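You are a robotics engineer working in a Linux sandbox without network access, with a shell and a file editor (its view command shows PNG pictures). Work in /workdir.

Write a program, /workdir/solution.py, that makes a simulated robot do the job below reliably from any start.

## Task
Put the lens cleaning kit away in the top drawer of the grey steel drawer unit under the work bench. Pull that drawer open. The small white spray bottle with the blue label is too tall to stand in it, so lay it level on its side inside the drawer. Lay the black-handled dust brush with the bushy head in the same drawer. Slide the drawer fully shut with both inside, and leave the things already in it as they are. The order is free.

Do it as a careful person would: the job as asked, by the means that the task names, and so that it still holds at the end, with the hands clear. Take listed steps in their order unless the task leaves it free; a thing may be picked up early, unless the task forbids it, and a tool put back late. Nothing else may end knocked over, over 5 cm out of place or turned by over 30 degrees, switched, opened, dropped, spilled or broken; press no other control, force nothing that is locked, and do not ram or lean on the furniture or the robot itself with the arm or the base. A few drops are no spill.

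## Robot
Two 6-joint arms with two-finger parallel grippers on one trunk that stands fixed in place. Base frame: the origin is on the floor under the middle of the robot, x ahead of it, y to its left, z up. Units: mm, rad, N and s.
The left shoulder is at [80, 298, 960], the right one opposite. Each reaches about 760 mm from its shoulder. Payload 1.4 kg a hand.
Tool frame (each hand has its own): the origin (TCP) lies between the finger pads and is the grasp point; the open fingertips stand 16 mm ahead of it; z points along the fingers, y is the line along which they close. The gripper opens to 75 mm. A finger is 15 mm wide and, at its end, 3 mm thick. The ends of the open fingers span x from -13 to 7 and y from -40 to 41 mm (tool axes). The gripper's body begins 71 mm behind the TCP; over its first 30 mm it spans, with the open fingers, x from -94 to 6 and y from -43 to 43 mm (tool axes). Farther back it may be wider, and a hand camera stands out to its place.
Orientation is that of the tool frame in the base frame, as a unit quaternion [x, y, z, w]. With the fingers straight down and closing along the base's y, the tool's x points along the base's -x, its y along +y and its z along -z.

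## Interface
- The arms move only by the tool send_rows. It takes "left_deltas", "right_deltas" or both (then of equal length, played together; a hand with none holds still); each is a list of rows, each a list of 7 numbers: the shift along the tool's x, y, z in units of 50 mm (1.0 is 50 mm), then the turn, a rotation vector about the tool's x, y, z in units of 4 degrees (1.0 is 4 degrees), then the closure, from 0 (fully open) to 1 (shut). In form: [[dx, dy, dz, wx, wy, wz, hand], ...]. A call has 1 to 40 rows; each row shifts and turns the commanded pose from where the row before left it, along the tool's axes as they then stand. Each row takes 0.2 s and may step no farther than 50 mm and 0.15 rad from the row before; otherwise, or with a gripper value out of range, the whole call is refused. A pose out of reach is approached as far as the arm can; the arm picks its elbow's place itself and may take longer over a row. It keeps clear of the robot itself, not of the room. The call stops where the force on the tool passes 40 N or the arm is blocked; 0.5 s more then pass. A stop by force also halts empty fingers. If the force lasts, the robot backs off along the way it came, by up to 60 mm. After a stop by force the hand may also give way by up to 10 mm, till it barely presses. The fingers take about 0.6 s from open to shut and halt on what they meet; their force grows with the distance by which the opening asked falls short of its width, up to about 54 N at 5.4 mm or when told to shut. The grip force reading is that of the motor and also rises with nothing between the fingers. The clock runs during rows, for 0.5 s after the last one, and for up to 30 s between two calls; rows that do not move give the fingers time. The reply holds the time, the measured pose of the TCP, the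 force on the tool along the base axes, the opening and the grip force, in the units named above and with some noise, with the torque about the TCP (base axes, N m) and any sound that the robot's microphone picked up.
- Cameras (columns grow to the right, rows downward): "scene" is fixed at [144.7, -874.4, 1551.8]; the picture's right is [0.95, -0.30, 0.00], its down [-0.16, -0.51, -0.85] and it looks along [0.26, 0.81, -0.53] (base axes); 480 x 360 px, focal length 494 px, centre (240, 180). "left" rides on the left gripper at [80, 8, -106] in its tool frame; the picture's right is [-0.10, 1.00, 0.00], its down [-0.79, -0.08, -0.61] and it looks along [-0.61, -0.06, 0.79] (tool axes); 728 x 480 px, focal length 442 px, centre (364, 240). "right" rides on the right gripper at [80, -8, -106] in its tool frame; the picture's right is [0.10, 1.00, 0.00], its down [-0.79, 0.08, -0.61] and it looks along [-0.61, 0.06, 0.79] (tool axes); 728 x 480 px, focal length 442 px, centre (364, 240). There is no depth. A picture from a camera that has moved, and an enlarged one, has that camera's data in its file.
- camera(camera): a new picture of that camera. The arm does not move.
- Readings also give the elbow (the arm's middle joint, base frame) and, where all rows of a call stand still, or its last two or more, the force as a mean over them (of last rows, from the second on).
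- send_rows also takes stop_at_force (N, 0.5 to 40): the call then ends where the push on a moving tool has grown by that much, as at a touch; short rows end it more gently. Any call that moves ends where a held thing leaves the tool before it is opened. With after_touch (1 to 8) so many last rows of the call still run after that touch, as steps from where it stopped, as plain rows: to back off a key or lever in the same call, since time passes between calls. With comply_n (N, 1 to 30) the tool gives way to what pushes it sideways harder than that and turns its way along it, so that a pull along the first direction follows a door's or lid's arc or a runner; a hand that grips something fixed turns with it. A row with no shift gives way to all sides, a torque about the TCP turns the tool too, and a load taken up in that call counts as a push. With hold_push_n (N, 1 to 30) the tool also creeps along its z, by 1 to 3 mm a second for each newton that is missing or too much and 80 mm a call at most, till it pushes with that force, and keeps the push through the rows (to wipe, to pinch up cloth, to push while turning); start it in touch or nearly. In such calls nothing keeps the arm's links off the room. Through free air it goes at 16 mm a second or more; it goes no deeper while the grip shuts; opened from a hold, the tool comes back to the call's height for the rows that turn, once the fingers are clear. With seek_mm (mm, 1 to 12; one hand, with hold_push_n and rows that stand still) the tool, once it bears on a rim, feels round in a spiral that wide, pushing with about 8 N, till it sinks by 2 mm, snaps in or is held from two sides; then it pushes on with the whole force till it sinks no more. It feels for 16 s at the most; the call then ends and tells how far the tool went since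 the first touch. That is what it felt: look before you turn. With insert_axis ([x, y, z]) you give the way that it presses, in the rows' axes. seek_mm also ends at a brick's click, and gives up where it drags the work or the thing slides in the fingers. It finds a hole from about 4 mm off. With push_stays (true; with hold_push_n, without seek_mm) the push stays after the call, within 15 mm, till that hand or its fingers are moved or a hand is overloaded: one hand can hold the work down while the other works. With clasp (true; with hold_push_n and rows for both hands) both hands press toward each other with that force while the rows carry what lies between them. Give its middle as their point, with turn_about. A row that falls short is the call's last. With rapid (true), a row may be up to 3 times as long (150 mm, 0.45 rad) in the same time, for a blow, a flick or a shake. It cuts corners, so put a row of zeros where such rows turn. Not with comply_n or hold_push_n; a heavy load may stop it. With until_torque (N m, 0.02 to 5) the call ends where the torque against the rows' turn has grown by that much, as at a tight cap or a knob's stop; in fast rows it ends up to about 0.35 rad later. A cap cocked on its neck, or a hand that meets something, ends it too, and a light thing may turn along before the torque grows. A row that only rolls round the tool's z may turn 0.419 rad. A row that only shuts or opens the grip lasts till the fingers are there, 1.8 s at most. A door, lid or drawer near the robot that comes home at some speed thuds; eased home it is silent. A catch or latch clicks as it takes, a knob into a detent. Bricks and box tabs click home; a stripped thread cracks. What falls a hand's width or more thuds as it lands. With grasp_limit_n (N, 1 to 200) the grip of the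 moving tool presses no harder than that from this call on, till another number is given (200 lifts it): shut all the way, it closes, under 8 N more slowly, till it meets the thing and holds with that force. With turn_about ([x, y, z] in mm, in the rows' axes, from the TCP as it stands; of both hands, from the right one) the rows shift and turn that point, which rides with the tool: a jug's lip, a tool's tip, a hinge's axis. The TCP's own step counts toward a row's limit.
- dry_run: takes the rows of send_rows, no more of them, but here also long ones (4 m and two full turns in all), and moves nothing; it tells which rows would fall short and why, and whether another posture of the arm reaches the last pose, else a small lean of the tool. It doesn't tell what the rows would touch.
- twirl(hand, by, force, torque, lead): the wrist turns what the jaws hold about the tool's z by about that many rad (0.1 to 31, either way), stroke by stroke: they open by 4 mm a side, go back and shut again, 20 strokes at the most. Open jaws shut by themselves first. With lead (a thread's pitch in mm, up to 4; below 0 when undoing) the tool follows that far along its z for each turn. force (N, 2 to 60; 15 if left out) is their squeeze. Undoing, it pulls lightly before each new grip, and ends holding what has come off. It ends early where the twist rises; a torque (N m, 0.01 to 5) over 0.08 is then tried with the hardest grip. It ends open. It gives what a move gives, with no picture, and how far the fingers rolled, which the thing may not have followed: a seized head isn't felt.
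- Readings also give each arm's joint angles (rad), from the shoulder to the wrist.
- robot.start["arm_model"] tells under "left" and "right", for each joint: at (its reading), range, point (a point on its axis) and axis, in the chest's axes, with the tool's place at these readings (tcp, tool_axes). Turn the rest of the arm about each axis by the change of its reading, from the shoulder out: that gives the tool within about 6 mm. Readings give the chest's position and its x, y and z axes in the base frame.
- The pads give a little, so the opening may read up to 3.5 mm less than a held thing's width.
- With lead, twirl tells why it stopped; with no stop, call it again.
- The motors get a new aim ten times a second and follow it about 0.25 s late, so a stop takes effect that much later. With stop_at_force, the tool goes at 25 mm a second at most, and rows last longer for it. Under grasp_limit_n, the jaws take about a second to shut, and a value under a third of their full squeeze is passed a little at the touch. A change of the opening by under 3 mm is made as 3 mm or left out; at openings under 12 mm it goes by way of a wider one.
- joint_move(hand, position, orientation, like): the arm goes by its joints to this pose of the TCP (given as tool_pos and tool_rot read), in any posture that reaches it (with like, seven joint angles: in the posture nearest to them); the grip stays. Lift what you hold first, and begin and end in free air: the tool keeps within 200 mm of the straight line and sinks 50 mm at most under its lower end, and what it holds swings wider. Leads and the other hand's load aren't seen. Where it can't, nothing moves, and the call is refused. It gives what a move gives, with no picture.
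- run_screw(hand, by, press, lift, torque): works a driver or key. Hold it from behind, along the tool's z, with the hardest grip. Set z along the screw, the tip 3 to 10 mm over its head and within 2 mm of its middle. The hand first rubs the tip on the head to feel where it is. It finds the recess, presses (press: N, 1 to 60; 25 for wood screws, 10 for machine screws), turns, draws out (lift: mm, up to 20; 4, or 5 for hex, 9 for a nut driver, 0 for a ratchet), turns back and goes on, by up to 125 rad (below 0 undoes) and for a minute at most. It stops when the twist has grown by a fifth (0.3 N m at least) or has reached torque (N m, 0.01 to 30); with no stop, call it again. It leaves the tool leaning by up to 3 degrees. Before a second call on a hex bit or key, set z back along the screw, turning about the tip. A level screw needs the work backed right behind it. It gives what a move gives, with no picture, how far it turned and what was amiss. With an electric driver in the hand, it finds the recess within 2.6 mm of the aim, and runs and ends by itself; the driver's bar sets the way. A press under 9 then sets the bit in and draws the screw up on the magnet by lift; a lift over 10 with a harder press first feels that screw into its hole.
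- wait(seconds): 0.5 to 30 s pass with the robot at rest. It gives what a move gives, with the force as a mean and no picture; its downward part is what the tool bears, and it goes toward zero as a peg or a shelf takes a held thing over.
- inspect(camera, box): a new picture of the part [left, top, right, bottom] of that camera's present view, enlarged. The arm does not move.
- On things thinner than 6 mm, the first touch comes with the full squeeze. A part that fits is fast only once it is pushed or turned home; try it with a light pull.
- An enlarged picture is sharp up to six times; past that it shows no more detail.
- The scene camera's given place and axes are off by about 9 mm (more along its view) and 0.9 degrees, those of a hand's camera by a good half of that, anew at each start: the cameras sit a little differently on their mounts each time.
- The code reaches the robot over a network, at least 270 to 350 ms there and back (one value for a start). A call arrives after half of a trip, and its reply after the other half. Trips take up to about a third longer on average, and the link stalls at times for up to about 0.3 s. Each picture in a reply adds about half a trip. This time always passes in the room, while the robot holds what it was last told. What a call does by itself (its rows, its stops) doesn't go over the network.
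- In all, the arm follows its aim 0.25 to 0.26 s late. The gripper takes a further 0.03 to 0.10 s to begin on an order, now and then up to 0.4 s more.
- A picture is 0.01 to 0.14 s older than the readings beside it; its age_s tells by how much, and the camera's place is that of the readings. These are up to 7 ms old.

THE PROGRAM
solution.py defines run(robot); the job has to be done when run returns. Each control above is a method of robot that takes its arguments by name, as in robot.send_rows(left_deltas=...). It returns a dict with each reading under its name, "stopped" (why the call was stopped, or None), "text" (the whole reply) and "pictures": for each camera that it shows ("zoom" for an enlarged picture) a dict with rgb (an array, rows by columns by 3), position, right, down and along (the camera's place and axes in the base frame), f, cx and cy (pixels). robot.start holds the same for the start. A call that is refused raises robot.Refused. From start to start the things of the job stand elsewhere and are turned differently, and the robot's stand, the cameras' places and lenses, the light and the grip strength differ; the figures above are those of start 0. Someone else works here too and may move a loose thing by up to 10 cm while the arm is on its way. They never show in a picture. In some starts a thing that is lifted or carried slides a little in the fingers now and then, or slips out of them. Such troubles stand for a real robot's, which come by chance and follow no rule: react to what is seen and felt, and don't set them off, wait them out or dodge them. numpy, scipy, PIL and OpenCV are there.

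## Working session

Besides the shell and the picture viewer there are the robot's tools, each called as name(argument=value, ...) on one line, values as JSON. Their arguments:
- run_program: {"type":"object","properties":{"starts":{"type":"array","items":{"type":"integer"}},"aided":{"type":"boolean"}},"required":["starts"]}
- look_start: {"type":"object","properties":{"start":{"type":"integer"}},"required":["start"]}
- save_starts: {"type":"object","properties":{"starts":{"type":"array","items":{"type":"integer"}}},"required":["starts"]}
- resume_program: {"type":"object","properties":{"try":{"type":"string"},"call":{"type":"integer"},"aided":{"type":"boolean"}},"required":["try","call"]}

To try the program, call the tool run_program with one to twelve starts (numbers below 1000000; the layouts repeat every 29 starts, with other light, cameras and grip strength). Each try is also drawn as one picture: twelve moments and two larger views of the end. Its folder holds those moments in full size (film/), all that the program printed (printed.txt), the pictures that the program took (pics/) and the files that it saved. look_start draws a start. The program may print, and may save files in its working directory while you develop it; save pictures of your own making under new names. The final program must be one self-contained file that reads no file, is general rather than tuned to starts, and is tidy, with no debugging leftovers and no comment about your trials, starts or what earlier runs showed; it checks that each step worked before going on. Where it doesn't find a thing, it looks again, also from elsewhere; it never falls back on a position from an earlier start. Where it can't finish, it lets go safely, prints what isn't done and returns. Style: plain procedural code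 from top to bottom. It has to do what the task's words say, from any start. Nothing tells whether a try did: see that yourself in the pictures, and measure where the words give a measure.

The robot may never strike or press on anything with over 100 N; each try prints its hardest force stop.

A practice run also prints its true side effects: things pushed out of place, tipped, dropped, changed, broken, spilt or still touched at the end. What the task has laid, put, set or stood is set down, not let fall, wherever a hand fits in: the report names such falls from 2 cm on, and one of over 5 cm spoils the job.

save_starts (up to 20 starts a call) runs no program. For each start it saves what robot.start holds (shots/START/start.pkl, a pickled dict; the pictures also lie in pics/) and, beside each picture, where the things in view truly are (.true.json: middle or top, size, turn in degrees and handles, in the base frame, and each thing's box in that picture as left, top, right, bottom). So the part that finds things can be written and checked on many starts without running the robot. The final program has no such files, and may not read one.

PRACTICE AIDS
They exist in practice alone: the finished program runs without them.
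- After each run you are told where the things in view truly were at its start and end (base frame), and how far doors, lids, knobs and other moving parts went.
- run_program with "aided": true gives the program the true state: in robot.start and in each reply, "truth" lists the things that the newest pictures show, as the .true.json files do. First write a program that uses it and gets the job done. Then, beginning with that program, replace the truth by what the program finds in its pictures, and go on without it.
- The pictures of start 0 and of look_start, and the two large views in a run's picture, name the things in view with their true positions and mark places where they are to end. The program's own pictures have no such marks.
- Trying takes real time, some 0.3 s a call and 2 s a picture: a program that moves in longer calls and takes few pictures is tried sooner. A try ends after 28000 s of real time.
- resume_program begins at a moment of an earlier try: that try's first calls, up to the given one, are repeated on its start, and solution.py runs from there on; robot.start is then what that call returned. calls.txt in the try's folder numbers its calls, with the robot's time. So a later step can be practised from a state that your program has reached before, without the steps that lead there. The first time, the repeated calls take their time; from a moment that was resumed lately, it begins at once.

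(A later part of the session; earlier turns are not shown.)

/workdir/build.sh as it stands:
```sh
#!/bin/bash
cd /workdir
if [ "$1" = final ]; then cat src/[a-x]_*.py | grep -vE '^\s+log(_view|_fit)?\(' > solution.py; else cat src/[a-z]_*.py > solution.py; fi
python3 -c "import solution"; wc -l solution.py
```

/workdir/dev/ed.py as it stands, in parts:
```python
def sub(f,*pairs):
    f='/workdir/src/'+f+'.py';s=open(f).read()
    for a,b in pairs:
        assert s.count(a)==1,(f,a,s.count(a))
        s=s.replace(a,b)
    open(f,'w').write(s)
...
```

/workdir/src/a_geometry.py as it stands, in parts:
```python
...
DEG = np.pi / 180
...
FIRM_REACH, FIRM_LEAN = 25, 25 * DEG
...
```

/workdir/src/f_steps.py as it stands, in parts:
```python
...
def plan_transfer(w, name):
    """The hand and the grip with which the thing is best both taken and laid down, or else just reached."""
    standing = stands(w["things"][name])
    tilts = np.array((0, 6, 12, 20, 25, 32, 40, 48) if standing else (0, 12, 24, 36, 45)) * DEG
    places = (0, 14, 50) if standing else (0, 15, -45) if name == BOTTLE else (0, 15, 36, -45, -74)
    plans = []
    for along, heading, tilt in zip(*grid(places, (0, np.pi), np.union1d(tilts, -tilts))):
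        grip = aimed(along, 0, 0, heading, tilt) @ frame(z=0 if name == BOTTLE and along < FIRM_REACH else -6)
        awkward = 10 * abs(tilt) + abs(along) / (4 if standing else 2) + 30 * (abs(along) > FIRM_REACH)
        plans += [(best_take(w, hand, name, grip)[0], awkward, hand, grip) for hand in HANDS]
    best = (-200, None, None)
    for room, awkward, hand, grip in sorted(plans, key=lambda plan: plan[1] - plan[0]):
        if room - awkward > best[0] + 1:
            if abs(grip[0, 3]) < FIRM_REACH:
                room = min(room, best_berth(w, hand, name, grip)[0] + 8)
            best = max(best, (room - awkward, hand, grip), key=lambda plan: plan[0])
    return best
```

```bash
cd /workdir && cat src/a_geometry.py src/e_looking.py
```

```text
"""Put the lens cleaning kit away in the top drawer of the unit under the bench.

Lengths are in mm, angles in rad, poses are 4 x 4 matrices. Everything is planned in the
bench frame: its origin is on the floor under the shut top drawer's handle, x points into
the bench, y to the left and z up. The dict `w` holds what is known of the world.
"""
import cv2
import numpy as np
from numpy.linalg import inv, norm
from scipy.ndimage import gaussian_filter1d, map_coordinates, maximum_filter1d, median_filter
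from scipy.optimize import least_squares
from scipy.spatial.transform import Rotation

DEG = np.pi / 180
HANDS = ("left", "right")
OTHER = {"left": "right", "right": "left"}

# The furniture.
BENCH_TOP, BENCH_UNDER, BENCH_EDGE, BENCH_END = 740, 700, -25, -360
FRONT, HALF_WIDTH = 32, 232.6
GAP_HEIGHTS = (638.3, 531.5, 424.4, 290.4)
LABEL_HEIGHTS = (594.7, 487.2, 379.3, 244.8)
LABEL_SPAN = (129, 190.7)
HANDLE_HEIGHT = 595
DRAWER_FLOOR, DRAWER_RIM, DRAWER_SIDE, DRAWER_INSIDE = 543, 637, 212, 54

# The robot: the joints' ranges, and spheres (x, y, z, radius) that cover its links.
JOINT_LOW = np.array([-2.58, -1.53, 0.45, -1.53, -1.53, -2.05])
JOINT_HIGH = np.array([2.58, 2.05, 3.0, 1.53, 1.53, 2.05])
FLANGE = np.array([[0, 0, 1, 166.3], [0, 1, 0, 0], [-1, 0, 0, -44], [0, 0, 0, 1]])
UPPER_ARM = [(0, 0, 132, 36), (0, 0, 198, 36), (0, 0, 264, 46)]
FOREARM = [(x, 0, 57, 44) for x in (60, 106, 152, 198, 245)]
WRIST = [(74, 0, 0, 33), (74, 0, 50, 36)]
PALM = ([(x, y, -82, 21) for x in (-14, -46, -78) for y in (-28, 28)]
        + [(-44, 0, -110, 32), (-44, 0, -138, 32), (-85, 0, -105, 16)]
        + [(15, 0, -122, 10), (52, 0, -122, 10), (92, 0, -122, 22)])
FINGER = [(-4, 10, -34, 10), (-30, 9, -34, 9), (-8, 14, -58, 15), (-38, 14, -58, 15),
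          (-64, 12, -60, 11), (-86, 10, -65, 10)]
FINGERTIP = [(5, 1.5, 14, 2), (-11, 1.5, 14, 2), (3, 3, -10, 4), (-20, 3, -10, 4)]

# An arm's error is that of its six joints' zeros, of its shoulder's place, and of its camera's turn and place.
ARM_SPREAD = np.r_[np.array([0.6, 0.6, 0.6, 3, 1.5, 2.5]) * DEG, 15, 10, 8, [0.25 * DEG] * 3, 1.5, 2, 3]
AS_READ = {"base": np.eye(4), "error": {hand: np.zeros(15) for hand in HANDS}}

# The things: x runs along each toward its head, from the point where it is gripped.
BOTTLE, BRUSH = "spray bottle", "dust brush"
BOTTLE_FOOT = 64
SPHERES = {BOTTLE: [(-52, 0, 0, 21), (-26, 0, 0, 21), (0, 0, 0, 21), (22, 0, 0, 20), (50, 0, 0, 14), (71, 0, 0, 10)],
           BRUSH: [(x, 0, 0, 8) for x in (-82, -60, -38, -16, 6)] + [(28, 0, 0, 12), (66, 0, 0, 18)]}
LYING_HEIGHT = {BOTTLE: 20, BRUSH: 10}
OPEN_GAP = {BOTTLE: 75, BRUSH: 54}
DIAMETER = {BOTTLE: 40, BRUSH: 13}
SQUEEZE, LIGHT_SQUEEZE = 30, 9
# A grip is firm if it is within that many mm of the thing's middle, and the hand leans no farther than that.
FIRM_REACH, FIRM_LEAN = 25, 25 * DEG

# How far the drawer stands out when open and at most when shut, and how far it stays behind the hand.
WIDE_OPEN, SHUT, SLACK = 320, 4, 5
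# The straight ways to and from things.
BACK_OFF, ABOVE_THING, LIFT, ABOVE_BERTH = 45, 75, 35, 110


class Trouble(Exception):
    """A step could not be done."""


class Lost(Exception):
    """A thing is nowhere to be seen."""


# ---------------------------------------------------------------- geometry

def frame(x=0, y=0, z=0, yaw=0, pitch=0, roll=0):
    """Poses from a shift and turns about z, y and x. The arguments broadcast."""
    x, y, z, yaw, pitch, roll = np.broadcast_arrays(x, y, z, yaw, pitch, roll)
    a, b, c, d, e, f = np.cos(yaw), np.sin(yaw), np.cos(pitch), np.sin(pitch), np.cos(roll), np.sin(roll)
    o = np.zeros(x.shape)
    cells = [a * c, a * d * f - b * e, a * d * e + b * f, x, b * c, b * d * f + a * e, b * d * e - a * f, y,
             -d, c * f, c * e, z, o, o, o, o + 1]
    return np.stack(cells, -1).reshape(x.shape + (4, 4))


def nudge(vector):
    """The pose for a rotation vector followed by a shift."""
    pose = np.eye(4)
    pose[:3, :3] = cv2.Rodrigues(np.array(vector[:3], float))[0]
    pose[:3, 3] = vector[3:]
    return pose


def as_vector(pose):
    return np.r_[cv2.Rodrigues(pose[:3, :3])[0].ravel(), pose[:3, 3]]


def apply(pose, points):
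    return np.asarray(points) @ np.swapaxes(pose[..., :3, :3], -1, -2) + pose[..., None, :3, 3]


def grid(*ranges):
    """Every combination of the values, as one flat array for each range."""
    return [axis.ravel() for axis in np.meshgrid(*ranges, indexing="ij")]


def aimed(x, y, z, heading, tilt, roll=0):
    """Tool poses: at tilt 0 the fingers point down, at 90 degrees level along the heading."""
    return frame(x, y, z, heading, np.pi / 2 - tilt, roll) @ frame(pitch=np.pi / 2)


def line(start, end, step=25, turn=0.08):
    """Poses on the straight way from start to end, without the start."""
    change = as_vector(inv(start) @ end)
    count = int(max(norm(change[3:]) / step, norm(change[:3]) / turn)) + 1
    return np.array([start @ nudge(change * k / count) for k in range(1, count + 1)])


# ---------------------------------------------------------------- the arms

def shoulder(w, hand):
    return w["base"] @ frame(*w["error"][hand][6:9]) @ frame(60, 300 if hand == "left" else -300, 960)


def links(w, hand, q):
    """The true poses of upper arm, forearm, wrist and tool when the joints read q."""
    q = q + w["error"][hand][:6]
    upper = shoulder(w, hand) @ frame(yaw=q[..., 0]) @ frame(20, pitch=q[..., 1])
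    fore = upper @ frame(0, 0, 264, pitch=q[..., 2] - np.pi / 2)
    wrist = fore @ frame(245, 0, 60, pitch=q[..., 3])
    return upper, fore, wrist, wrist @ frame(74, yaw=q[..., 4], roll=q[..., 5]) @ FLANGE


def joints_for(w, hand, pose):
    """The elbow-up joint readings for tool poses. Out of reach, they leave the joints' range."""
    local = inv(shoulder(w, hand)) @ pose @ inv(FLANGE)
    swing = np.arctan2(local[..., 1, 3], local[..., 0, 3])
    local = frame(yaw=-swing) @ local
    yaw = np.arcsin(np.clip(local[..., 1, 0], -1, 1))
    pitch = np.arctan2(-local[..., 2, 0], local[..., 0, 0])
    roll = np.arctan2(-local[..., 1, 2], local[..., 1, 1])
    out = local[..., 0, 3] - 74 * np.cos(pitch) - 20
    up = local[..., 2, 3] + 74 * np.sin(pitch)
    upper, fore = 264, np.hypot(245, 60)
    bend = np.arccos(np.clip((out ** 2 + up ** 2 - upper ** 2 - fore ** 2) / (2 * upper * fore), -1, 1))
    lean = np.pi / 2 - np.arctan2(up, out) - np.arctan2(fore * np.sin(bend), upper + fore * np.cos(bend))
    elbow = bend + np.arctan2(60, 245)
    return np.stack([swing, lean, elbow, pitch - lean - elbow + np.pi / 2, yaw, roll], -1) - w["error"][hand][:6]


def tool_as_read(w, hand):
    return nudge(np.r_[Rotation.from_quat(w["now"][hand + "_tool_rot"]).as_rotvec(), w["now"][hand + "_tool_pos"]])


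def joints_now(w, hand):
    return joints_for(AS_READ, hand, tool_as_read(w, hand))


def tool_pose(w, hand):
    return links(w, hand, joints_now(w, hand))[3]


def arm_spheres(w, hand, q, gap, load=()):
    """Centres and radii of the spheres over an arm, its fingers at that gap and its load."""
    fingers = [(x, side * (gap / 2 + y), z, r) for x, y, z, r in FINGER + FINGERTIP for side in (-1, 1)]
    parts = [np.array(part, float) for part in (UPPER_ARM, FOREARM, WRIST, PALM + fingers + list(load))]
    centres = [apply(pose, part[:, :3]) for pose, part in zip(links(w, hand, q), parts)]
    return np.concatenate(centres, -2), np.concatenate(parts)[:, 3]


# ---------------------------------------------------------------- keeping clear

def block(x, y, z, pose=np.eye(4), radius=0):
    """An obstacle: a box given by three spans in an upright frame, grown by a radius."""
    spans = np.array([x, y, z], float)
    centre = apply(pose, spans.mean(1)[None])[0]
    return np.r_[centre, np.ptp(spans, axis=1) / 2, pose[0, 0], pose[1, 0], radius]


def furniture():
    """The bench and what stands on and under it. Its back part is kept out of."""
    return [block((BENCH_EDGE, 750), (BENCH_END, 1700), (BENCH_UNDER, BENCH_TOP)),
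            block((12, 750), (-340, 1700), (650, BENCH_UNDER)),
            block((5, 60), (-340, -280), (0, BENCH_UNDER)),
            block((FRONT, 500), (-HALF_WIDTH, HALF_WIDTH), (0, 650)),
            block((-6, FRONT), (-76, 76), (235, 495)),
            block((250, 750), (BENCH_END, 140), (BENCH_TOP, 776)),
            block((390, 750), (BENCH_END, 140), (BENCH_TOP, 815)),
            block((225, 420), (565, 800), (BENCH_TOP, 850)),
            block((480, 750), (BENCH_END, 1700), (BENCH_TOP, 1300)),
            block((0, 335), (-14, 14), (775, 1215), frame(563, 335, yaw=208 * DEG)),
            block((295, 325), (0, 48), (785, 900), frame(563, 335, yaw=208 * DEG)),
            block((-2000, 750), (-1200, -900), (0, 2000))]


def drawer_blocks(opening):
    """The walls and the floor of the drawer, as far as it stands out."""
    if opening < 20:
        return []
    length, height = (FRONT - opening, FRONT), (DRAWER_FLOOR - 12, DRAWER_RIM)
    return [block((FRONT - opening, DRAWER_INSIDE - opening), (-HALF_WIDTH, HALF_WIDTH), height),
            block(length, (DRAWER_SIDE, HALF_WIDTH), height),
            block(length, (-HALF_WIDTH, -DRAWER_SIDE), height),
            block(length, (-HALF_WIDTH, HALF_WIDTH), (DRAWER_FLOOR - 12, DRAWER_FLOOR))]


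def solids(w):
    """What may hide something from a camera."""
    return furniture()[:2] + drawer_blocks(w["opening"])


def handle_block(opening):
    return block((-6 - opening, FRONT - opening), (-76, 76), (HANDLE_HEIGHT - 6, HANDLE_HEIGHT + 6))


def trunk_blocks(base):
    return [block((-100, 158), (-428, 428), (796, 860), base, 5),
            block((0, 0), (0, 0), (0, 760), base, 88),
            block((-120, -60), (-40, 40), (860, 1600), base)]


def distance(points, blocks):
    """How far each point is from the nearest of the blocks; below zero inside one."""
    x, y, z = np.ascontiguousarray(np.moveaxis(points, -1, 0), np.float32)
    nearest = np.full(x.shape, 999, np.float32)
    for cx, cy, cz, hx, hy, hz, cos, sin, radius in np.array(blocks).tolist():
        dx, dy = x - cx, y - cy
        a, b, c = abs(dx * cos + dy * sin) - hx, abs(dy * cos - dx * sin) - hy, abs(z - cz) - hz
        outside = np.sqrt(np.maximum(a, 0) ** 2 + np.maximum(b, 0) ** 2 + np.maximum(c, 0) ** 2)
        np.minimum(nearest, outside + np.minimum(np.maximum(np.maximum(a, b), c), 0) - radius, out=nearest)
    return nearest


def hidden(eye, points, blocks):
    """Which points lie behind one of the blocks, seen from the eye."""
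    behind = False
    for cx, cy, cz, hx, hy, hz, cos, sin, radius in blocks:
        turn = np.array([[cos, -sin, 0], [sin, cos, 0], [0, 0, 1]])
        start, way = (eye - (cx, cy, cz)) @ turn, (points - eye) @ turn + 1e-9
        half = np.sign(way) * (np.array([hx, hy, hz]) + radius - 2)
        enters, leaves = ((-half - start) / way).max(-1), ((half - start) / way).min(-1)
        behind = behind | (np.maximum(enters, 0) < np.minimum(leaves, 1))
    return behind


def leeway(w, hand, q, blocks, gap=75, load=(), tips=0):
    """How much room, in mm, postures have to the blocks, the robot itself and the joints' ends.

    The fingertips and the load are credited with `tips` mm more than they have.
    """
    room = 200 * np.minimum(q - JOINT_LOW, JOINT_HIGH - q).min(-1)
    usable = room > -40
    centres, radii = arm_spheres(w, hand, q[usable], gap, load)
    credit = tips * (np.arange(len(radii)) >= len(radii) - len(load) - 2 * len(FINGERTIP))
    trunk = trunk_blocks(w["base"] @ frame(*w["error"][hand][6:9]))
    to_blocks = (distance(centres, blocks + trunk) - radii + credit).min(-1)
    first = len(UPPER_ARM + FOREARM)
    pivot, elbow = shoulder(w, hand)[:3, 3], centres[:, len(UPPER_ARM) - 1]
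    axis = (elbow - pivot)[:, None]
    offset = centres[:, first:] - pivot
    along = np.clip((offset * axis).sum(-1) / (axis * axis).sum(-1), -0.25, 1)
    to_itself = (norm(offset - along[..., None] * axis, axis=-1) - radii[first:] - 45).min(-1)
    ahead = offset[:, 0, :2] * (frame(yaw=q[usable][:, 0])[:, :2, 0] @ w["base"][:2, :2].T)
    room[usable] = np.min([room[usable], to_blocks, to_itself, ahead.sum(-1) - 80], 0)
    return room


# ---------------------------------------------------------------- looking

CELL = 4


def look(w, name):
    reply = w["robot"].camera(camera=name)
    view = make_view(w, name, reply["pictures"][name])
    view["surfaces"] = surface_tones(w, view)
    log_view(w, view, reply)
    return view


def well_seen(w, hand, cameras, points, slant):
    """Which points a hand's camera sees well inside its picture, from within that slant of straight above."""
    blocks = furniture() + drawer_blocks(w["opening"]) + trunk_blocks(w["base"]) + arm_blocks(w, OTHER[hand])
    steep = unit(cameras[..., None, :3, 3] - points)[..., 2] > np.cos(slant)
    return in_sight(w["lens"][hand], cameras, points, blocks) & steep


def best_viewpoint(w, hand, points, distances, slant, used, variety, axis):
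    """The tool pose from which a hand's camera best sees the points.

    Unused postures and a sight across the axis are preferred.
    """
    aims = points[w["rng"].integers(len(points), size=(3, 20000))].mean(0)
    heading, roll, tilt, away = w["rng"].uniform((0, 0, 0, distances[0]), (2 * np.pi, 2 * np.pi, slant, distances[1]), (20000, 4)).T
    cameras = aimed(*aims.T, heading, tilt) @ frame(z=-away, yaw=roll) @ frame(roll=-14 * DEG)
    q = joints_for(w, hand, cameras @ inv(w["mount"][hand]))
    room = leeway(w, hand, q, room_blocks(w) + arm_blocks(w, OTHER[hand]))
    if room.max() < 35:
        return -np.inf, None
    cameras, q, away, room = (values[room >= 35][:700] for values in (cameras, q, away, room))
    novelty = [norm((q - view["joints"]) * (2, 2, 2, 1, 1, 0.5), axis=1) for view in used if view["name"] == hand]
    score = (100 * well_seen(w, hand, cameras, points[::len(points) // 120 + 1], slant).mean(1) + 0.3 * np.minimum(room, 55)
             - 0.04 * away - 2 * norm(q - joints_now(w, hand), axis=1) + variety * np.min(novelty + [0 * away + 3], 0)
             - 40 * (unit(cameras[:, :3, 3] - points.mean(0)) @ axis) ** 2)
    return score.max(), cameras[score.argmax()] @ inv(w["mount"][hand])


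def look_at(w, hands, points, distances, slant, used=(), variety=5, axis=(0, 0, 0)):
    """A view of the points, by whichever of the hands is better placed."""
    for _ in range(3):
        choices = [best_viewpoint(w, hand, points, distances, slant, used, variety, axis) + (hand,) for hand in hands]
        _, tool, hand = max(choices, key=lambda choice: choice[0])
        distances, slant = (distances[0], distances[1] + 80), slant + 10 * DEG
        if tool is None:
            continue
        try:
            w["gap"][hand] = 75
            travel(w, hand, tool)
            return look(w, hand)
        except Trouble as trouble:
            print(f"Going to look: {trouble}.")
    raise Trouble("no hand gets to where it could look")


def find_stand(w):
    """Find the bench and the drawers, if need be with the hands raised and turned to look elsewhere."""
    views = [make_view(w, name, picture) for name, picture in w["robot"].start["pictures"].items()]
    for turn in (0.7, -1.4, 2.0, -2.6, None):
        if find_furniture(w, views):
            return
        if turn is None:
            raise Trouble("the drawer unit isn't to be seen")
        for hand in HANDS:
            slide(w, hand, frame(z=20) @ tool_pose(w, hand) @ frame(yaw=turn))
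        views = [look(w, name) for name in ("scene",) + HANDS]


def calibrate(w):
    """Look at the drawers from several postures of each arm, to learn the stand and the arms' errors."""
    edges = furniture_edges()
    points = edges[(edges[:, 9] != WOOD_SIDE) & (edges[:, 2] > 300), :3]
    for hand in HANDS:
        used, locked = [], 0
        while locked < 4 and len(used) < 8:
            used.append(look_at(w, [hand], points, (350, 620), 85 * DEG, used, 14))
            if lock_on(w, used[-1], edges, 2.5 * DEG, 12, 3):
                w["views"].append(used[-1])
                adjust(w)
                locked += 1
            log(w, "calibrated", hand, locked, [round(float(misfit(w, v) @ misfit(w, v))) for v in w["views"]])
        if locked < 2:
            raise Trouble(f"the {hand} camera doesn't make out the drawers")
        park(w, hand)
    w["views"] = [view for view in w["views"] if norm(misfit(w, view)) < 7]
    adjust(w)
    log(w, "found", hand)


def examine(w, hands, name, pose, used):
    """Look closely at a thing till it shows where it was expected, and note its place; if it doesn't, forget its place."""
    for _ in range(3):
        points = np.concatenate([points_along(name, frame(*shift) @ pose) for shift in zip(*grid((-20, 20), (-20, 20)))])
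        used.append(look_at(w, hands, points, (230, 420), (60 if stands(pose) else 50) * DEG, used, 3, pose[:3, 0]))
        expected, pose = pose, find_thing(w, used[-1], name, 0.55, pose)
        log(w, "examined", used[-1]["name"], name, None if pose is None else pose[:3, 3] - expected[:3, 3])
        if alike(expected, pose, 35):
            w["things"][name] = pose
            return
        w["things"].pop(name, None)
        if pose is None:
            return


def locate(w, near=None):
    """Look around till the places of both things are known: first over the bench or near a point, then everywhere."""
    spots, used = surfaces(w, 35) + (0, 0, 25), []
    spots = spots[spots[:, 0] < 260]
    on_bench = spots[:, 2] > BENCH_TOP
    unseen = on_bench if near is None else norm(spots[:, :2] - near[:2], axis=1) < 190
    while len(w["things"]) < len(SPHERES):
        missing = [name for name in SPHERES if name not in w["things"]]
        if len(used) == 12:
            raise Lost(f"the {missing[0]} can't be found")
        if len(used) == 6:
            w["disturbed"].update(missing)
        possible = on_bench | bool(w["disturbed"] & set(missing))
        unseen = unseen & possible if (unseen & possible).sum() > 12 and len(used) % 4 < 3 else possible
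        view = look_at(w, HANDS, spots[unseen], (300, 520), 55 * DEG, used, axis=(0, 0, 0.6 * (BOTTLE in missing)))
        used.append(view)
        unseen &= ~well_seen(w, view["name"], camera_of(w, view), spots, 55 * DEG)
        for name in missing:
            pose = find_thing(w, view, name, max(0.74 - 0.03 * len(used), 0.58))
            if pose is not None:
                examine(w, HANDS, name, pose, [view])
        log(w, "survey", view["name"], unseen.mean(), list(w["things"]))


def floor_points(w):
    x, y = np.meshgrid(np.arange(DRAWER_INSIDE - w["opening"], 45, CELL), np.arange(-DRAWER_SIDE, DRAWER_SIDE + 1, CELL),
                       indexing="ij")
    return np.dstack([x, y, 0 * x + DRAWER_FLOOR + 3])


def map_floor(w):
    """Look into the open drawer, and note for each cell of its floor how far the bare floor reaches around it."""
    cells, used = floor_points(w), []
    seen, taken = np.zeros((2,) + cells.shape[:2], bool)
    while len(used) < 2 or len(used) < 5 and seen.mean() < 0.85:
        view = look_at(w, HANDS, cells[~seen] if len(used) != 1 else cells.reshape(-1, 3), (330, 520), 55 * DEG, used)
        used.append(view)
        camera = camera_of(w, view)
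        visible = in_sight(view, camera, cells, solids(w) + trunk_blocks(w["base"]))
        if visible.sum() > 300:
            light = sample(view["light"], project(view, camera, cells))
            light[~visible] = np.median(light[visible])
            taken |= visible & ~seen & (light < median_filter(light, 35) - 0.4)
            seen |= visible
    patch = np.ones((5, 5), np.uint8)
    taken = cv2.morphologyEx(taken.astype(np.uint8), cv2.MORPH_OPEN, patch) | cv2.erode((~seen).astype(np.uint8), patch, iterations=2)
    w["floor"] = CELL * cv2.distanceTransform(np.pad(1 - taken[1:-1, 1:-1], 1), cv2.DIST_L2, 5)
    log(w, "floor", view["name"], len(used), seen.mean() * 100, w["floor"].max())


def opening_by_label(w):
    """How far the drawer stands out, by its label against those of the drawers under it; or None."""
    edges, used = furniture_edges(), []
    edges = edges[(edges[:, 2] < GAP_HEIGHTS[1] + 1) | (edges[:, 9] == WOOD_SIDE)]
    openings = np.arange(-8, 140)
    labels = np.array([label_edges(FRONT - opening, LABEL_HEIGHTS[0]) for opening in openings])
    expected = labels[abs(openings - min(w["opening"], 120) - 10) == 10].reshape(-1, 10)
    points = np.r_[expected, expected, edges[edges[:, 2] < BENCH_UNDER][::3]][:, :3]
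    for _ in range(4):
        view = look_at(w, HANDS, points, (330, 520), 85 * DEG, used)
        used.append(view)
        if lock_on(w, view, edges, 0.9 * DEG, 6, 3):
            likeness = np.array([np.minimum(edge_profiles(view, view["camera"], label, 1)[2].mean(1), 1).mean()
                                 for label in labels])
            log(w, "label", view["name"], openings[likeness.argmax()], 100 * likeness.max())
            if likeness.max() > 0.4:
                return max(float(openings[likeness.argmax()]), 0)
    return None


def opening_by_front(w, felt):
    """How far the drawer stands out, by where the wooden floor begins beyond its front, seen from above; or None.

    An opening that the hand has felt is more exact, and needs only a view that roughly agrees.
    """
    openings, used, seen = np.arange(70, 400), [], []
    x, y = np.meshgrid(FRONT - openings, np.arange(-225, 226, 10), indexing="ij")
    expected = box_points(FRONT - max(w["opening"], 110) + np.array((-50, 50)), (-200, 200), (DRAWER_RIM, DRAWER_RIM))
    for _ in range(3):
        view = look_at(w, HANDS, expected, (300, 520), 50 * DEG, used)
        used.append(view)
        camera = camera_of(w, view)
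        outline = np.dstack([x, y, np.where(camera[0, 3] < x, GAP_HEIGHTS[1], DRAWER_RIM)])
        visible = in_sight(view, camera, outline, furniture()[:2] + trunk_blocks(w["base"]))
        warmth, both = sample(view["warmth"], project(view, camera, outline)), visible[8:] & visible[:-8]
        step = (np.clip(warmth[8:] - warmth[:-8], -0.15, 0.15) * both).sum(1) / np.maximum(both.sum(1), 15)
        step = gaussian_filter1d(step, 2)
        log(w, "front", view["name"], openings[step.argmax() + 4], 1000 * step.max(), "expected", w["opening"])
        if step.max() > 0.08:
            seen.append(openings[step.argmax() + 4] - 2)
            if felt and abs(seen[-1] - w["opening"]) < 30:
                return w["opening"] + np.clip(seen[-1] - w["opening"], -6, 6) / 2
    return np.median(seen) if seen else None
```

```bash
cd /workdir && cat dev/f2.py dev/mv.py dev/tb.py dev/lg.sh dev/ed.py; ls; ls tries 2>/dev/null | tail
```

```text
import sys,time,types;from util import *
for f in('a_geometry','b_edges','c_bench','c_things','d_motion','e_looking','f_steps'): exec(open(f'/workdir/src/{f}.py').read())
FIT=[]
def log_fit(w,name,pose,clear,share): FIT.append((pose,clear,share))
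def log(*a): pass
def log_view(*a): pass
def truepose(w,t):
    c=apply(w['base'],[t['centre']])[0];yaw=t['yaw']*DEG+np.arctan2(w['base'][1,0],w['base'][0,0])
    if 'spray' in t['name']: return frame(c[0],c[1],BENCH_TOP+BOTTLE_FOOT,0,-np.pi/2)
    return frame(c[0],c[1],BENCH_TOP+10,yaw)
def world(s):
    th=truth(s);w=dict(base=inv(benchT(th)),error=AS_READ['error'],now=start(s),opening=0,contents=[],parked={},gap={h:75 for h in HANDS},rng=np.random.default_rng(0))
    for k in (29,58,0):
        if s+k<69: th={**truth(s+k),**th}
    w['things']={BOTTLE:truepose(w,th['lens cleaner spray']),BRUSH:truepose(w,th['dust brush'])}
    return w
def strokes(w,goal):
    out=''
    for _ in range(3):
        if abs(w['opening']-goal)<25: break
        try: hand,hold,way=plan_stroke(w,goal)
        except Trouble: out+='X';break
        w['opening']+=way[0][0,3]-way[-1][0,3];out+=f"{hand[0]}{hold[1]}>{w['opening']:.0f} "
    return out
def one(s):
    w=world(s);t0=time.time();out=f'{s} '+strokes(w,320);o=w['opening']
    c=floor_points(w);tk=(np.min([norm(c[...,:2]-(u-o,-150),axis=-1) for u in(115,215,315)],0)<35).astype(np.uint8)
    w['floor']=CELL*cv2.distanceTransform(np.pad(1-tk[1:-1,1:-1],1),cv2.DIST_L2,5)
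    for name in(BOTTLE,BRUSH):
        t1=time.time();room,hand,grip=plan_transfer(w,name)
        if hand is None: out+=' | NONE';continue
        a,tool=best_take(w,hand,name,grip);b,berth=best_berth(w,hand,name,grip)
        out+=f' | {hand[0]} {a:.0f} {b:.0f} +{grip[0,3]:.0f} gz {np.degrees(np.arcsin(grip[0,2])):.0f} gx{grip[0,0]:.0f} lean {np.degrees(np.arcsin(tool[2,1])):.0f} mis {np.degrees(np.arcsin(tool[:3,1]@w["things"][name][:3,0])):.0f} berth {berth[:2,3]} {np.degrees(np.arctan2(berth[1,0],berth[0,0])):.0f}'
        w['things'][name]=berth
    return out+' | '+strokes(w,0)+f' {time.time()-t0:.0f}s'
if __name__=='__main__':
    from multiprocessing import Pool
    for x in Pool(2).map(one,eval(sys.argv[1])): print(x)
from f2 import *
def job(s):
    w=world(s);w['opening']=o=315 if s!=14 else 280;rng=np.random.default_rng(s)
    c=floor_points(w);tk=(np.min([norm(c[...,:2]-(u-o,-150),axis=-1) for u in(115,215,315)],0)<35).astype(np.uint8)
    w['floor']=CELL*cv2.distanceTransform(np.pad(1-tk[1:-1,1:-1],1),cv2.DIST_L2,5)
    out=[]
    for name in (BOTTLE,BRUSH):
        p0=w['things'][name];r=''
        for a in np.arange(0,360,45)*DEG:
            p=frame(85*np.cos(a),85*np.sin(a))@p0
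            if name==BRUSH: p=p@frame(yaw=rng.uniform(-.5,.5))
            if points_along(name,p)[:,0].min()<-10: r+='-';continue
            w['things'][name]=p;room,hand,grip=plan_transfer(w,name);r+='X' if hand is None else 'o' if room>0 else 'w'
        out.append(r);w['things'][name]=p0
        if name==BOTTLE: room,hand,grip=plan_transfer(w,name);w['things'][name]=best_berth(w,hand,name,grip)[1]
    return s,out
if __name__=='__main__':
    from multiprocessing import Pool
    R=Pool(2).map(job,range(29));print(*[f'{s}:{a}/{b}' for s,(a,b) in R])
    for i in (0,1): t=''.join(o[i] for s,o in R);print({c:t.count(c) for c in 'owX-'})
import glob,re,sys
for f in sorted(sum((glob.glob(f'/workdir/runs/{r}*/log.txt') for r in sys.argv[1:]),[])):
    name=None;out=f.split('/')[3];fits=[]
    for l in open(f):
        l=re.sub(' +',' ',l).replace('[ ','[').replace(' ]',']')
        if ' fit ' in l: fits.append(l.split()[-2])
        if ' plan ' in l: name=l.split()[3];out+=f' | {name} t{l.split()[9][:-2]} l{l.split()[11][:-2]}'
        if 'closed in' in l: out+=' '+l.split(' F ')[0].split(maxsplit=4)[4]+' '+fits[-2]
        if 'touched' in l: out+=' T'+l.split()[3]
        if 'gripped' in l and name: out+=' w'+l.split(' w ')[1].split()[0]
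        if 'TROUBLE' in l: out+=' TROUBLE'
        if 'stroke' in l: name=None
    print(out)
#!/bin/bash
# brief log: lg.sh run [pattern to drop]
cut -c1-${W:-190} /workdir/runs/$1*/log.txt | grep -vE "calibrated|view [0-7] |0s found left${2:+|$2}" | sed -E 's/top dr \[[^]]*\]/dr/; s/ +/ /g'
def sub(f,*pairs):
    f='/workdir/src/'+f+'.py';s=open(f).read()
    for a,b in pairs:
        assert s.count(a)==1,(f,a,s.count(a))
        s=s.replace(a,b)
    open(f,'w').write(s)
def cut(f,a,b,new):
    f='/workdir/src/'+f+'.py';s=open(f).read();i=s.index(a);j=s.index(b,i) if b else len(s);open(f,'w').write(s[:i]+new+s[j:])
build.sh
dev
pics
runs
shots
solution.py
src
start0
```

```bash
cd /workdir/dev && export OMP_NUM_THREADS=1 && python3 - <<'E'
exec(open('ed.py').read())
sub('f_steps',("""        awkward = 10 * abs(tilt) + abs(along) / (4 if standing else 2) + 30 * (abs(along) > FIRM_REACH)
""","""        if standing and abs(tilt) < 15 * DEG and along < FIRM_REACH:
            continue
        awkward = 10 * abs(tilt) + abs(along) / (4 if standing else 2) + 30 * (abs(along) > FIRM_REACH)
"""))
E
time python3 f2.py 'range(29)'
```

```text
0 l10>320  | l 14 31 +0 gz -32 gx-1 lean 0 mis 0 berth [-161.   70.] -90 | l 28 16 +2 gz -24 gx1 lean 0 mis -0 berth [-81.  10.] 90 | l10>0  2s
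1 r10>169 l22>320  | r 14 27 +0 gz -32 gx-1 lean 0 mis 0 berth [-181.  -10.] -67 | r 22 14 +0 gz -0 gx1 lean 21 mis -0 berth [-101.   10.] -67 | l22>151 l10>0  3s
2 r10>320  | l 14 27 +0 gz -20 gx-1 lean 0 mis 0 berth [-121.  110.] -135 | l 13 11 +-4 gz 45 gx-1 lean -21 mis 20 berth [-181.  -30.] -135 | r10>0  3s
3 l10>320  | l 14 31 +0 gz -20 gx-1 lean 0 mis 0 berth [-161.   10.] -90 | r 28 15 +2 gz -24 gx1 lean 0 mis -0 berth [-81.  10.] -90 | l10>0  3s
4 l10>169 l22>320  | l 14 29 +0 gz -32 gx-1 lean 0 mis 0 berth [-141.   90.] -112 | r 28 21 +-4 gz 36 gx-1 lean 0 mis 0 berth [-101.  -30.] 45 | l22>151 l10>0  3s
5 l10>188 l22>320  | l 14 31 +0 gz -20 gx-1 lean 0 mis 0 berth [-161.   70.] -90 | r -11 11 +-0 gz 0 gx-1 lean 42 mis -0 berth [-161.  -50.] -22 | l22>151 l10>0  3s
6 l10>207 l22>320  | l 14 31 +0 gz -32 gx-1 lean 0 mis 0 berth [-161.   10.] 90 | r 27 13 +-4 gz 36 gx-1 lean 7 mis -0 berth [-81.  50.] 90 | l22>151 l10>0  3s
7 r10>320  | l 14 15 +0 gz -32 gx-1 lean 0 mis 0 berth [-101.   10.] 180 | l 27 8 +4 gz -36 gx1 lean 7 mis -0 berth [-181.   70.] 45 | r10>0  3s
8 r10>320  | l 14 24 +0 gz -32 gx-1 lean 0 mis 0 berth [-101.   90.] -112 | l -4 15 +-4 gz 45 gx-1 lean 35 mis 9 berth [-201.   10.] -90 | r10>0  3s
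9 r10>320  | r 14 31 +0 gz -20 gx-1 lean -0 mis 0 berth [-161.  -10.] 90 | l 28 17 +2 gz -24 gx1 lean 0 mis -0 berth [-101.   30.] 90 | r10>0  3s
10 r10>320  | r 14 31 +0 gz -25 gx-1 lean -0 mis 0 berth [-161.  -10.] 90 | l 25 18 +-1 gz 12 gx-1 lean -14 mis -0 berth [-101.   50.] -90 | r10>0  3s
11 l10>207 l22>320  | l 14 31 +0 gz -32 gx-1 lean 0 mis 0 berth [-161.   30.] 90 | l 23 12 +4 gz -45 gx1 lean -21 mis -0 berth [-81. -30.] -135 | l22>151 l10>0  3s
12 l10>320  | l 14 31 +0 gz -20 gx-1 lean 0 mis 0 berth [-161.  -10.] 90 | r 29 15 +-2 gz 24 gx-1 lean 0 mis 0 berth [-81.  30.] 90 | l10>0  3s
13 l10>320  | l 14 31 +0 gz -20 gx-1 lean 0 mis 0 berth [-161.  -10.] 90 | r 29 17 +-2 gz 24 gx-1 lean 0 mis 0 berth [-101.   50.] 90 | l10>0  2s
14 r10>282 l22>301  | r 14 30 +0 gz -25 gx-1 lean 0 mis 0 berth [-142.2   30. ] 90 | l 15 11 +-0 gz 0 gx-1 lean 21 mis 10 berth [-142.2  150. ] 0 | r10>0  3s
15 l10>320  | r 14 14 +14 gz -25 gx-1 lean 0 mis 0 berth [-101.  -50.] 158 | r 24 14 +0 gz -0 gx1 lean -14 mis -0 berth [-161.   30.] 158 | l10>0  3s
16 l10>320  | l 14 31 +0 gz -32 gx1 lean -0 mis -0 berth [-161.  -10.] 90 | l 28 19 +-0 gz 0 gx-1 lean 0 mis 0 berth [-101.   70.] -90 | l10>0  3s
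17 r10>169 l22>320  | l 14 31 +0 gz -20 gx-1 lean 0 mis 0 berth [-161.   50.] -90 | r 23 15 +1 gz -12 gx1 lean 21 mis -0 berth [-81.  70.] -90 | l22>151 r10>0  3s
18 l10>320  | r 14 15 +0 gz -32 gx-1 lean 0 mis 0 berth [-101.  -70.] 180 | r 28 20 +4 gz -36 gx1 lean 0 mis -0 berth [-161.   50.] -112 | l10>0  2s
19 r10>320  | r 14 29 +0 gz -20 gx-1 lean -0 mis 0 berth [-141.   10.] 112 | l 7 8 +4 gz -45 gx1 lean 28 mis 10 berth [-81.  50.] 135 | r10>0  2s
20 r10>320  | l 14 14 +0 gz -32 gx-1 lean -0 mis 0 berth [-101.   30.] 158 | l 22 14 +-1 gz 12 gx-1 lean 21 mis 0 berth [-121.  110.] 0 | r10>0  2s
21 r10>320  | l 14 16 +0 gz -20 gx-1 lean 0 mis 0 berth [-121.  110.] -158 | l 22 17 +2 gz -24 gx1 lean 21 mis -0 berth [-161.  -10.] 45 | r10>0  3s
22 l10>207 l22>320  | l 13 31 +0 gz -20 gx-1 lean -0 mis 0 berth [-161.   70.] -90 | l 29 21 +-0 gz 0 gx-1 lean 0 mis -0 berth [-101.   10.] -90 | l22>151 l10>0  3s
23 l10>320  | r 14 13 +0 gz -20 gx-1 lean 0 mis 0 berth [-101.  -50.] -135 | r 27 22 +4 gz -45 gx1 lean 0 mis -0 berth [-201.   10.] -90 | l10>0  2s
24 r10>320  | r 14 31 +0 gz -32 gx-1 lean -0 mis 0 berth [-161.  -10.] 90 | l 22 23 +0 gz -0 gx1 lean -21 mis -0 berth [-101.   90.] 90 | r10>0  3s
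25 l10>169 l22>320  | l 14 31 +0 gz -20 gx-1 lean 0 mis 0 berth [-161.   50.] -90 | r 27 13 +2 gz -24 gx1 lean -7 mis -0 berth [-81.  90.] -90 | l22>151 l10>0  3s
26 r10>151 l22>320  | l 14 29 +0 gz -32 gx-1 lean -0 mis 0 berth [-141.   70.] -112 | r 22 17 +0 gz -0 gx1 lean 21 mis -0 berth [-161.  -50.] 180 | l22>151 r10>0  3s
27 l10>320  | r 14 27 +0 gz -20 gx-1 lean 0 mis 0 berth [-121.  -10.] -135 | r 29 29 +-0 gz 0 gx-1 lean 0 mis 0 berth [-181.   50.] 68 | l10>0  2s
28 l10>320  | r 14 14 +14 gz -25 gx-1 lean 0 mis 0 berth [-101.  -50.] -158 | r 28 17 +-4 gz 36 gx-1 lean 0 mis -0 berth [-161.   30.] 68 | l10>0  3s
real	0m43.029s
user	1m16.493s
sys	0m0.439s
```

```bash
cd /workdir && cat src/c_things.py
```

```text
# ---------------------------------------------------------------- finding the things

# Tones tell how light, how warm and how green something is against the grey of the drawer's floor.
# Each paint has a range of them, from shade to full light. The label covers only half of the bottle.
WHITE, LABEL, BLACK, GOLD, BROWN = range(5)
PAINTS = np.array([[(0.45, -0.04, -0.01), (2.5, 0.12, 0.02)], [(-1.1, -0.65, -0.01), (2.5, 0.12, 0.13)],
                   [(-1.2, -0.02, -0.03), (0.3, 0.1, 0.01)], [(-0.5, 0.52, 0.11), (1.2, 0.85, 0.18)],
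                   [(-1.7, 0.27, -0.08), (0, 0.44, -0.025)]], np.float32)
WOOD = np.array((0.6, 0.35, 0.025), np.float32)
TONE_SPREAD = np.array((0.22, 0.11, 0.035), np.float32)
CLEAR_STEP = np.array((0.3, 0.15, 0.08), np.float32)
# Rows of x, radius and paint along each thing; the first and the last row are its ends.
OUTLINES = {BOTTLE: [(-64, 18, LABEL), (-60, 19.8, WHITE), (-56, 20, WHITE)]
            + [(x, 20, LABEL) for x in (-46, -34, -22, -10, 2, 14)]
            + [(25, 20, WHITE), (34, 16.5, WHITE), (46, 13, WHITE), (54, 13, WHITE), (68, 8.5, WHITE),
               (75, 8.5, WHITE), (79, 8, WHITE)],
            BRUSH: [(-88, 2.5, BLACK), (-78, 4.2, BLACK), (-64, 5.6, BLACK)]
            + [(x, 6.2, BLACK) for x in (-50, -36, -22, -8, 4)]
            + [(11, 6.6, GOLD), (21, 8, GOLD), (31, 9.5, GOLD), (40, 10.5, GOLD), (48, 13, BROWN), (60, 18, BROWN),
               (71, 22, BROWN), (79, 21, BROWN)]}
PART_BORDERS = {BOTTLE: (20,), BRUSH: (8, 44)}
MARKS = {BOTTLE: (30, WHITE), BRUSH: (29, GOLD)}
SLOPES = {BOTTLE: 0, BRUSH: 0.075}


def unit(vectors):
    return vectors / (np.sqrt((vectors ** 2).sum(-1, keepdims=True)) + 1e-9)


def stands(pose):
    return pose[2, 0] > 0.7


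def alike(pose, other, within):
    """Whether two poses of a thing are that near to each other, and point the same way."""
    return other is not None and norm(pose[:3, 3] - other[:3, 3]) < within and pose[:3, 0] @ other[:3, 0] > 0.97


def points_along(name, pose):
    return apply(pose, np.array(SPHERES[name])[:, :3])


def surfaces(w, step):
    """Points on the near part of the bench and on the floor of the open drawer."""
    bench = grid(np.arange(BENCH_EDGE + 5, 320, step), np.arange(BENCH_END + 5, 380, step), [BENCH_TOP])
    floor = grid(np.arange(DRAWER_INSIDE + 10 - w["opening"], 60, step), np.arange(-200, 201, step), [DRAWER_FLOOR])
    return np.r_[np.stack(bench, 1), np.stack(floor, 1)]


def surface_tones(w, view):
    """The tones of the drawer's floor and of the bench in a view."""
    camera, spots = camera_of(w, view), surfaces(w, 10)
    spots = spots[in_sight(view, camera, spots, solids(w)) & (spots[:, 0] < 220)]
    tones = sample(view["tones"], project(view, camera, spots))
    parts = tones[spots[:, 2] < BENCH_TOP], tones[spots[:, 2] == BENCH_TOP]
    return np.array([np.median(part if len(part) > 20 else view["tones"][view["free"] > 0], axis=0) for part in parts])


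def tone_match(tones, low, high):
    return np.exp(-((tones - np.clip(tones, low, high)) ** 2 @ (0.5 / TONE_SPREAD ** 2)))


def outline_match(view, camera, name, poses, width):
    """For each pose, how well each point of the thing's outline shows (NaN where out of sight), and the points' parts.

    A point shows where the picture steps from the surface to its paint within that many mm, and has
    that paint farther inside.
    """
    rows = np.array(OUTLINES[name], np.float32)
    arc, sides = np.array((40, 90, 140)) * DEG, np.zeros(len(rows) - 2)
    x, radius, paint = np.concatenate([rows[1:-1], rows[1:-1], rows[[0, 0, 0, -1, -1, -1]]]).T
    angle = np.r_[sides, sides + np.pi, -arc, arc].astype(np.float32)[:, None]
    local = (inv(camera) @ poses).astype(np.float32)
    centres = apply(local, np.c_[x, 0 * x, SLOPES[name] * x])
    sight, axis = unit(centres), local[:, None, :3, 0]
    facing = (axis * sight).sum(-1, keepdims=True)
    across, near = np.cos(angle) * unit(np.cross(axis, sight)), unit(facing * axis - sight)
    rim = centres + radius[:, None] * (across + np.sin(angle) * np.sign(facing) * near)
    outward = unit(across * (abs(facing) + 0.05) + np.sin(angle) * unit(axis - facing * sight))
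    width, pixels = width + 3 * (paint == BROWN), []
    for step in (-0.5 * radius, -np.minimum(width, 0.8 * radius), width):
        bulge = np.sqrt(np.maximum(-step * (2 * radius + step), 0)) * (np.arange(len(x)) < 2 * len(sides))
        pixels.append(project(view, np.eye(4), rim + outward * step[:, None] + near * bulge[:, None]).astype(np.float32))
    core, inside, outside = (cv2.remap(view["tones"], one, None, cv2.INTER_LINEAR) for one in pixels)
    on_bench = (poses[:, 2, 3] > BENCH_TOP).astype(np.int8)[:, None]
    low, high = (PAINTS[paint.astype(int), end] - WOOD * on_bench[..., None] for end in (0, 1))
    step = np.clip(inside - outside, np.minimum(low - TONE_SPREAD / 2, 0), np.maximum(high + TONE_SPREAD / 2, 0))
    match = np.clip(1.3 * np.sqrt(step ** 2 @ CLEAR_STEP ** -2) - 0.3, 0.1, 1)
    painted = tone_match(core - view["surfaces"][on_bench], low, high)
    opposite = np.r_[np.roll(np.arange(2 * len(sides)), len(sides)), -6:0]
    match *= np.maximum(painted, 0.8 * painted[:, opposite])
    seen = (sample(view["free"], pixels[1]) > 0) & (sample(view["free"], pixels[2]) > 0) & (abs(facing[..., 0]) < 0.94)
    return np.where(seen, match, np.nan), np.digitize(x, PART_BORDERS[name])


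def evidence(view, camera, name, poses, width):
    parts = np.array_split(poses, len(poses) // 5000 + 1)
    return np.concatenate([np.nansum(outline_match(view, camera, name, part, width)[0] - 0.25, axis=1) for part in parts])


def fit_thing(w, view, name, pose, shift):
    """Fit the outline of a thing that rests within about that shift of a pose.

    Gives the pose, how well the outline shows (0 to 1), and the share of it that is in sight.
    """
    camera = camera_of(w, view)
    spread = np.array((0.6, shift, shift, 0, 0) if stands(pose) else (1.5 * shift, shift, 0.6, shift / 60, 0.01))
    finest = 2.2 * norm(pose[:3, 3] - camera[:3, 3]) / view["f"]
    tries = w["rng"].normal(size=(1500, 5))
    for width in np.geomspace(max(5, finest), finest, 9):
        poses = pose @ frame(*(tries * spread).T)
        best = tries[np.argsort(0.1 * (tries ** 2).sum(1) - evidence(view, camera, name, poses, width))[:25]]
        scatter = w["rng"].multivariate_normal(np.zeros(5), np.cov(best.T) + 1e-4 * np.eye(5), 300)
        tries = np.concatenate([best, best[w["rng"].integers(25, size=300)] + 0.9 * scatter])
    pose = pose @ frame(*(best[:8].mean(0) * spread))
    matches, part = outline_match(view, camera, name, pose @ frame(*grid(*[np.array((-0.5, 0, 0.5)) * finest] * 3)), 0.7 * finest)
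    match = matches.max(0)
    seen = ~np.isnan(match)
    by_part = [match[seen & (part == one)].mean() for one in set(part[seen])] or [0]
    return pose, (min(by_part) + np.mean(by_part)) / 2, seen.mean()


def find_thing(w, view, name, least, expected=None):
    """The pose in which a view shows the thing's outline at least that well, or None.

    Only a thing that may have been disturbed is also looked for in the drawer and, if it stood, lying down.
    """
    camera, (mark, paint) = camera_of(w, view), MARKS[name]
    small = cv2.resize(view["light"], None, fx=0.25, fy=0.25, interpolation=cv2.INTER_AREA)
    lighter = view["light"] - cv2.resize(median_filter(small, 35), view["light"].shape[::-1])
    postures = [(frame(z=LYING_HEIGHT[name], yaw=np.arange(0, 360, 6) * DEG) @ frame(-mark), LYING_HEIGHT[name], 700)]
    if name == BOTTLE:
        standing = frame(z=BOTTLE_FOOT, pitch=-np.pi / 2)[None], BOTTLE_FOOT + mark, 99999
        postures = [standing] + postures * (name in w["disturbed"])
    spots, poses = surfaces(w, 4), []
    on_bench = (spots[:, 2] == BENCH_TOP).astype(int)
    for turned, height, count in postures:
        marks = spots + (0, 0, height)
        pixels = project(view, camera, marks)
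        tones = sample(view["tones"], pixels) - view["surfaces"][on_bench] + WOOD * on_bench[:, None]
        tones[:, 0] = sample(lighter, pixels)
        value = tone_match(tones, *PAINTS[paint]) * in_sight(view, camera, marks, solids(w))
        value *= unit(camera[:3, 3] - spots)[:, 2] > (0.1 if height > 50 else 0.35)
        value *= on_bench | (name in w["disturbed"])
        likely = np.argsort(-value)[:count]
        poses.append((frame(*spots[likely[value[likely] > 0]].T)[:, None] @ turned).reshape(-1, 4, 4))
    poses, guesses = np.concatenate(poses), [] if expected is None else [expected]
    if len(poses) == 0:
        return None
    score = evidence(view, camera, name, poses, 4)
    for _ in range(6):
        guess = poses[score.argmax()]
        guesses.append(guess)
        score[(norm(poses[:, :3, 3] - guess[:3, 3], axis=1) < 45) & (poses[:, :3, 0] @ guess[:3, 0] > 0.8)] = -np.inf
    fits = [fit_thing(w, view, name, guess, 5) for guess in guesses]
    merits = [(clear - 0.3 + 0.1 * stands(pose) + 0.1 * alike(pose, expected, 35)) * share * (clear > least and share > 0.6)
              + 0.001 * clear * share for pose, clear, share in fits]
    pose, clear, share = fits[np.argmax(merits)]
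    log_fit(w, name, pose, clear, share)
    return pose if clear > least and share > 0.6 else None


def still_there(w, view, name, pose):
    """The thing's pose in a view from close by, if it shows at about that pose and no better around it; or None."""
    around = frame(*grid(np.arange(-110, 111, 4), np.arange(-110, 111, 4))) @ pose
    rival = around[evidence(view, camera_of(w, view), name, around, 3).argmax()]
    seen, clear, share = fit_thing(w, view, name, pose, 4)
    rival, rival_clear, rival_share = fit_thing(w, view, name, rival, 4)
    outdone = (rival_clear - 0.25) * rival_share > (clear - 0.25) * share + 0.08 and not alike(pose, rival, 22)
    log_fit(w, name, seen, clear, share)
    log_fit(w, name, rival, rival_clear, rival_share)
    return seen if clear > 0.35 and share > 0.25 and alike(pose, seen, 18) and not outdone else None
```

```bash
cd /workdir && ./build.sh && cp -r src dev/src_v4
```

```text
1682 solution.py
```

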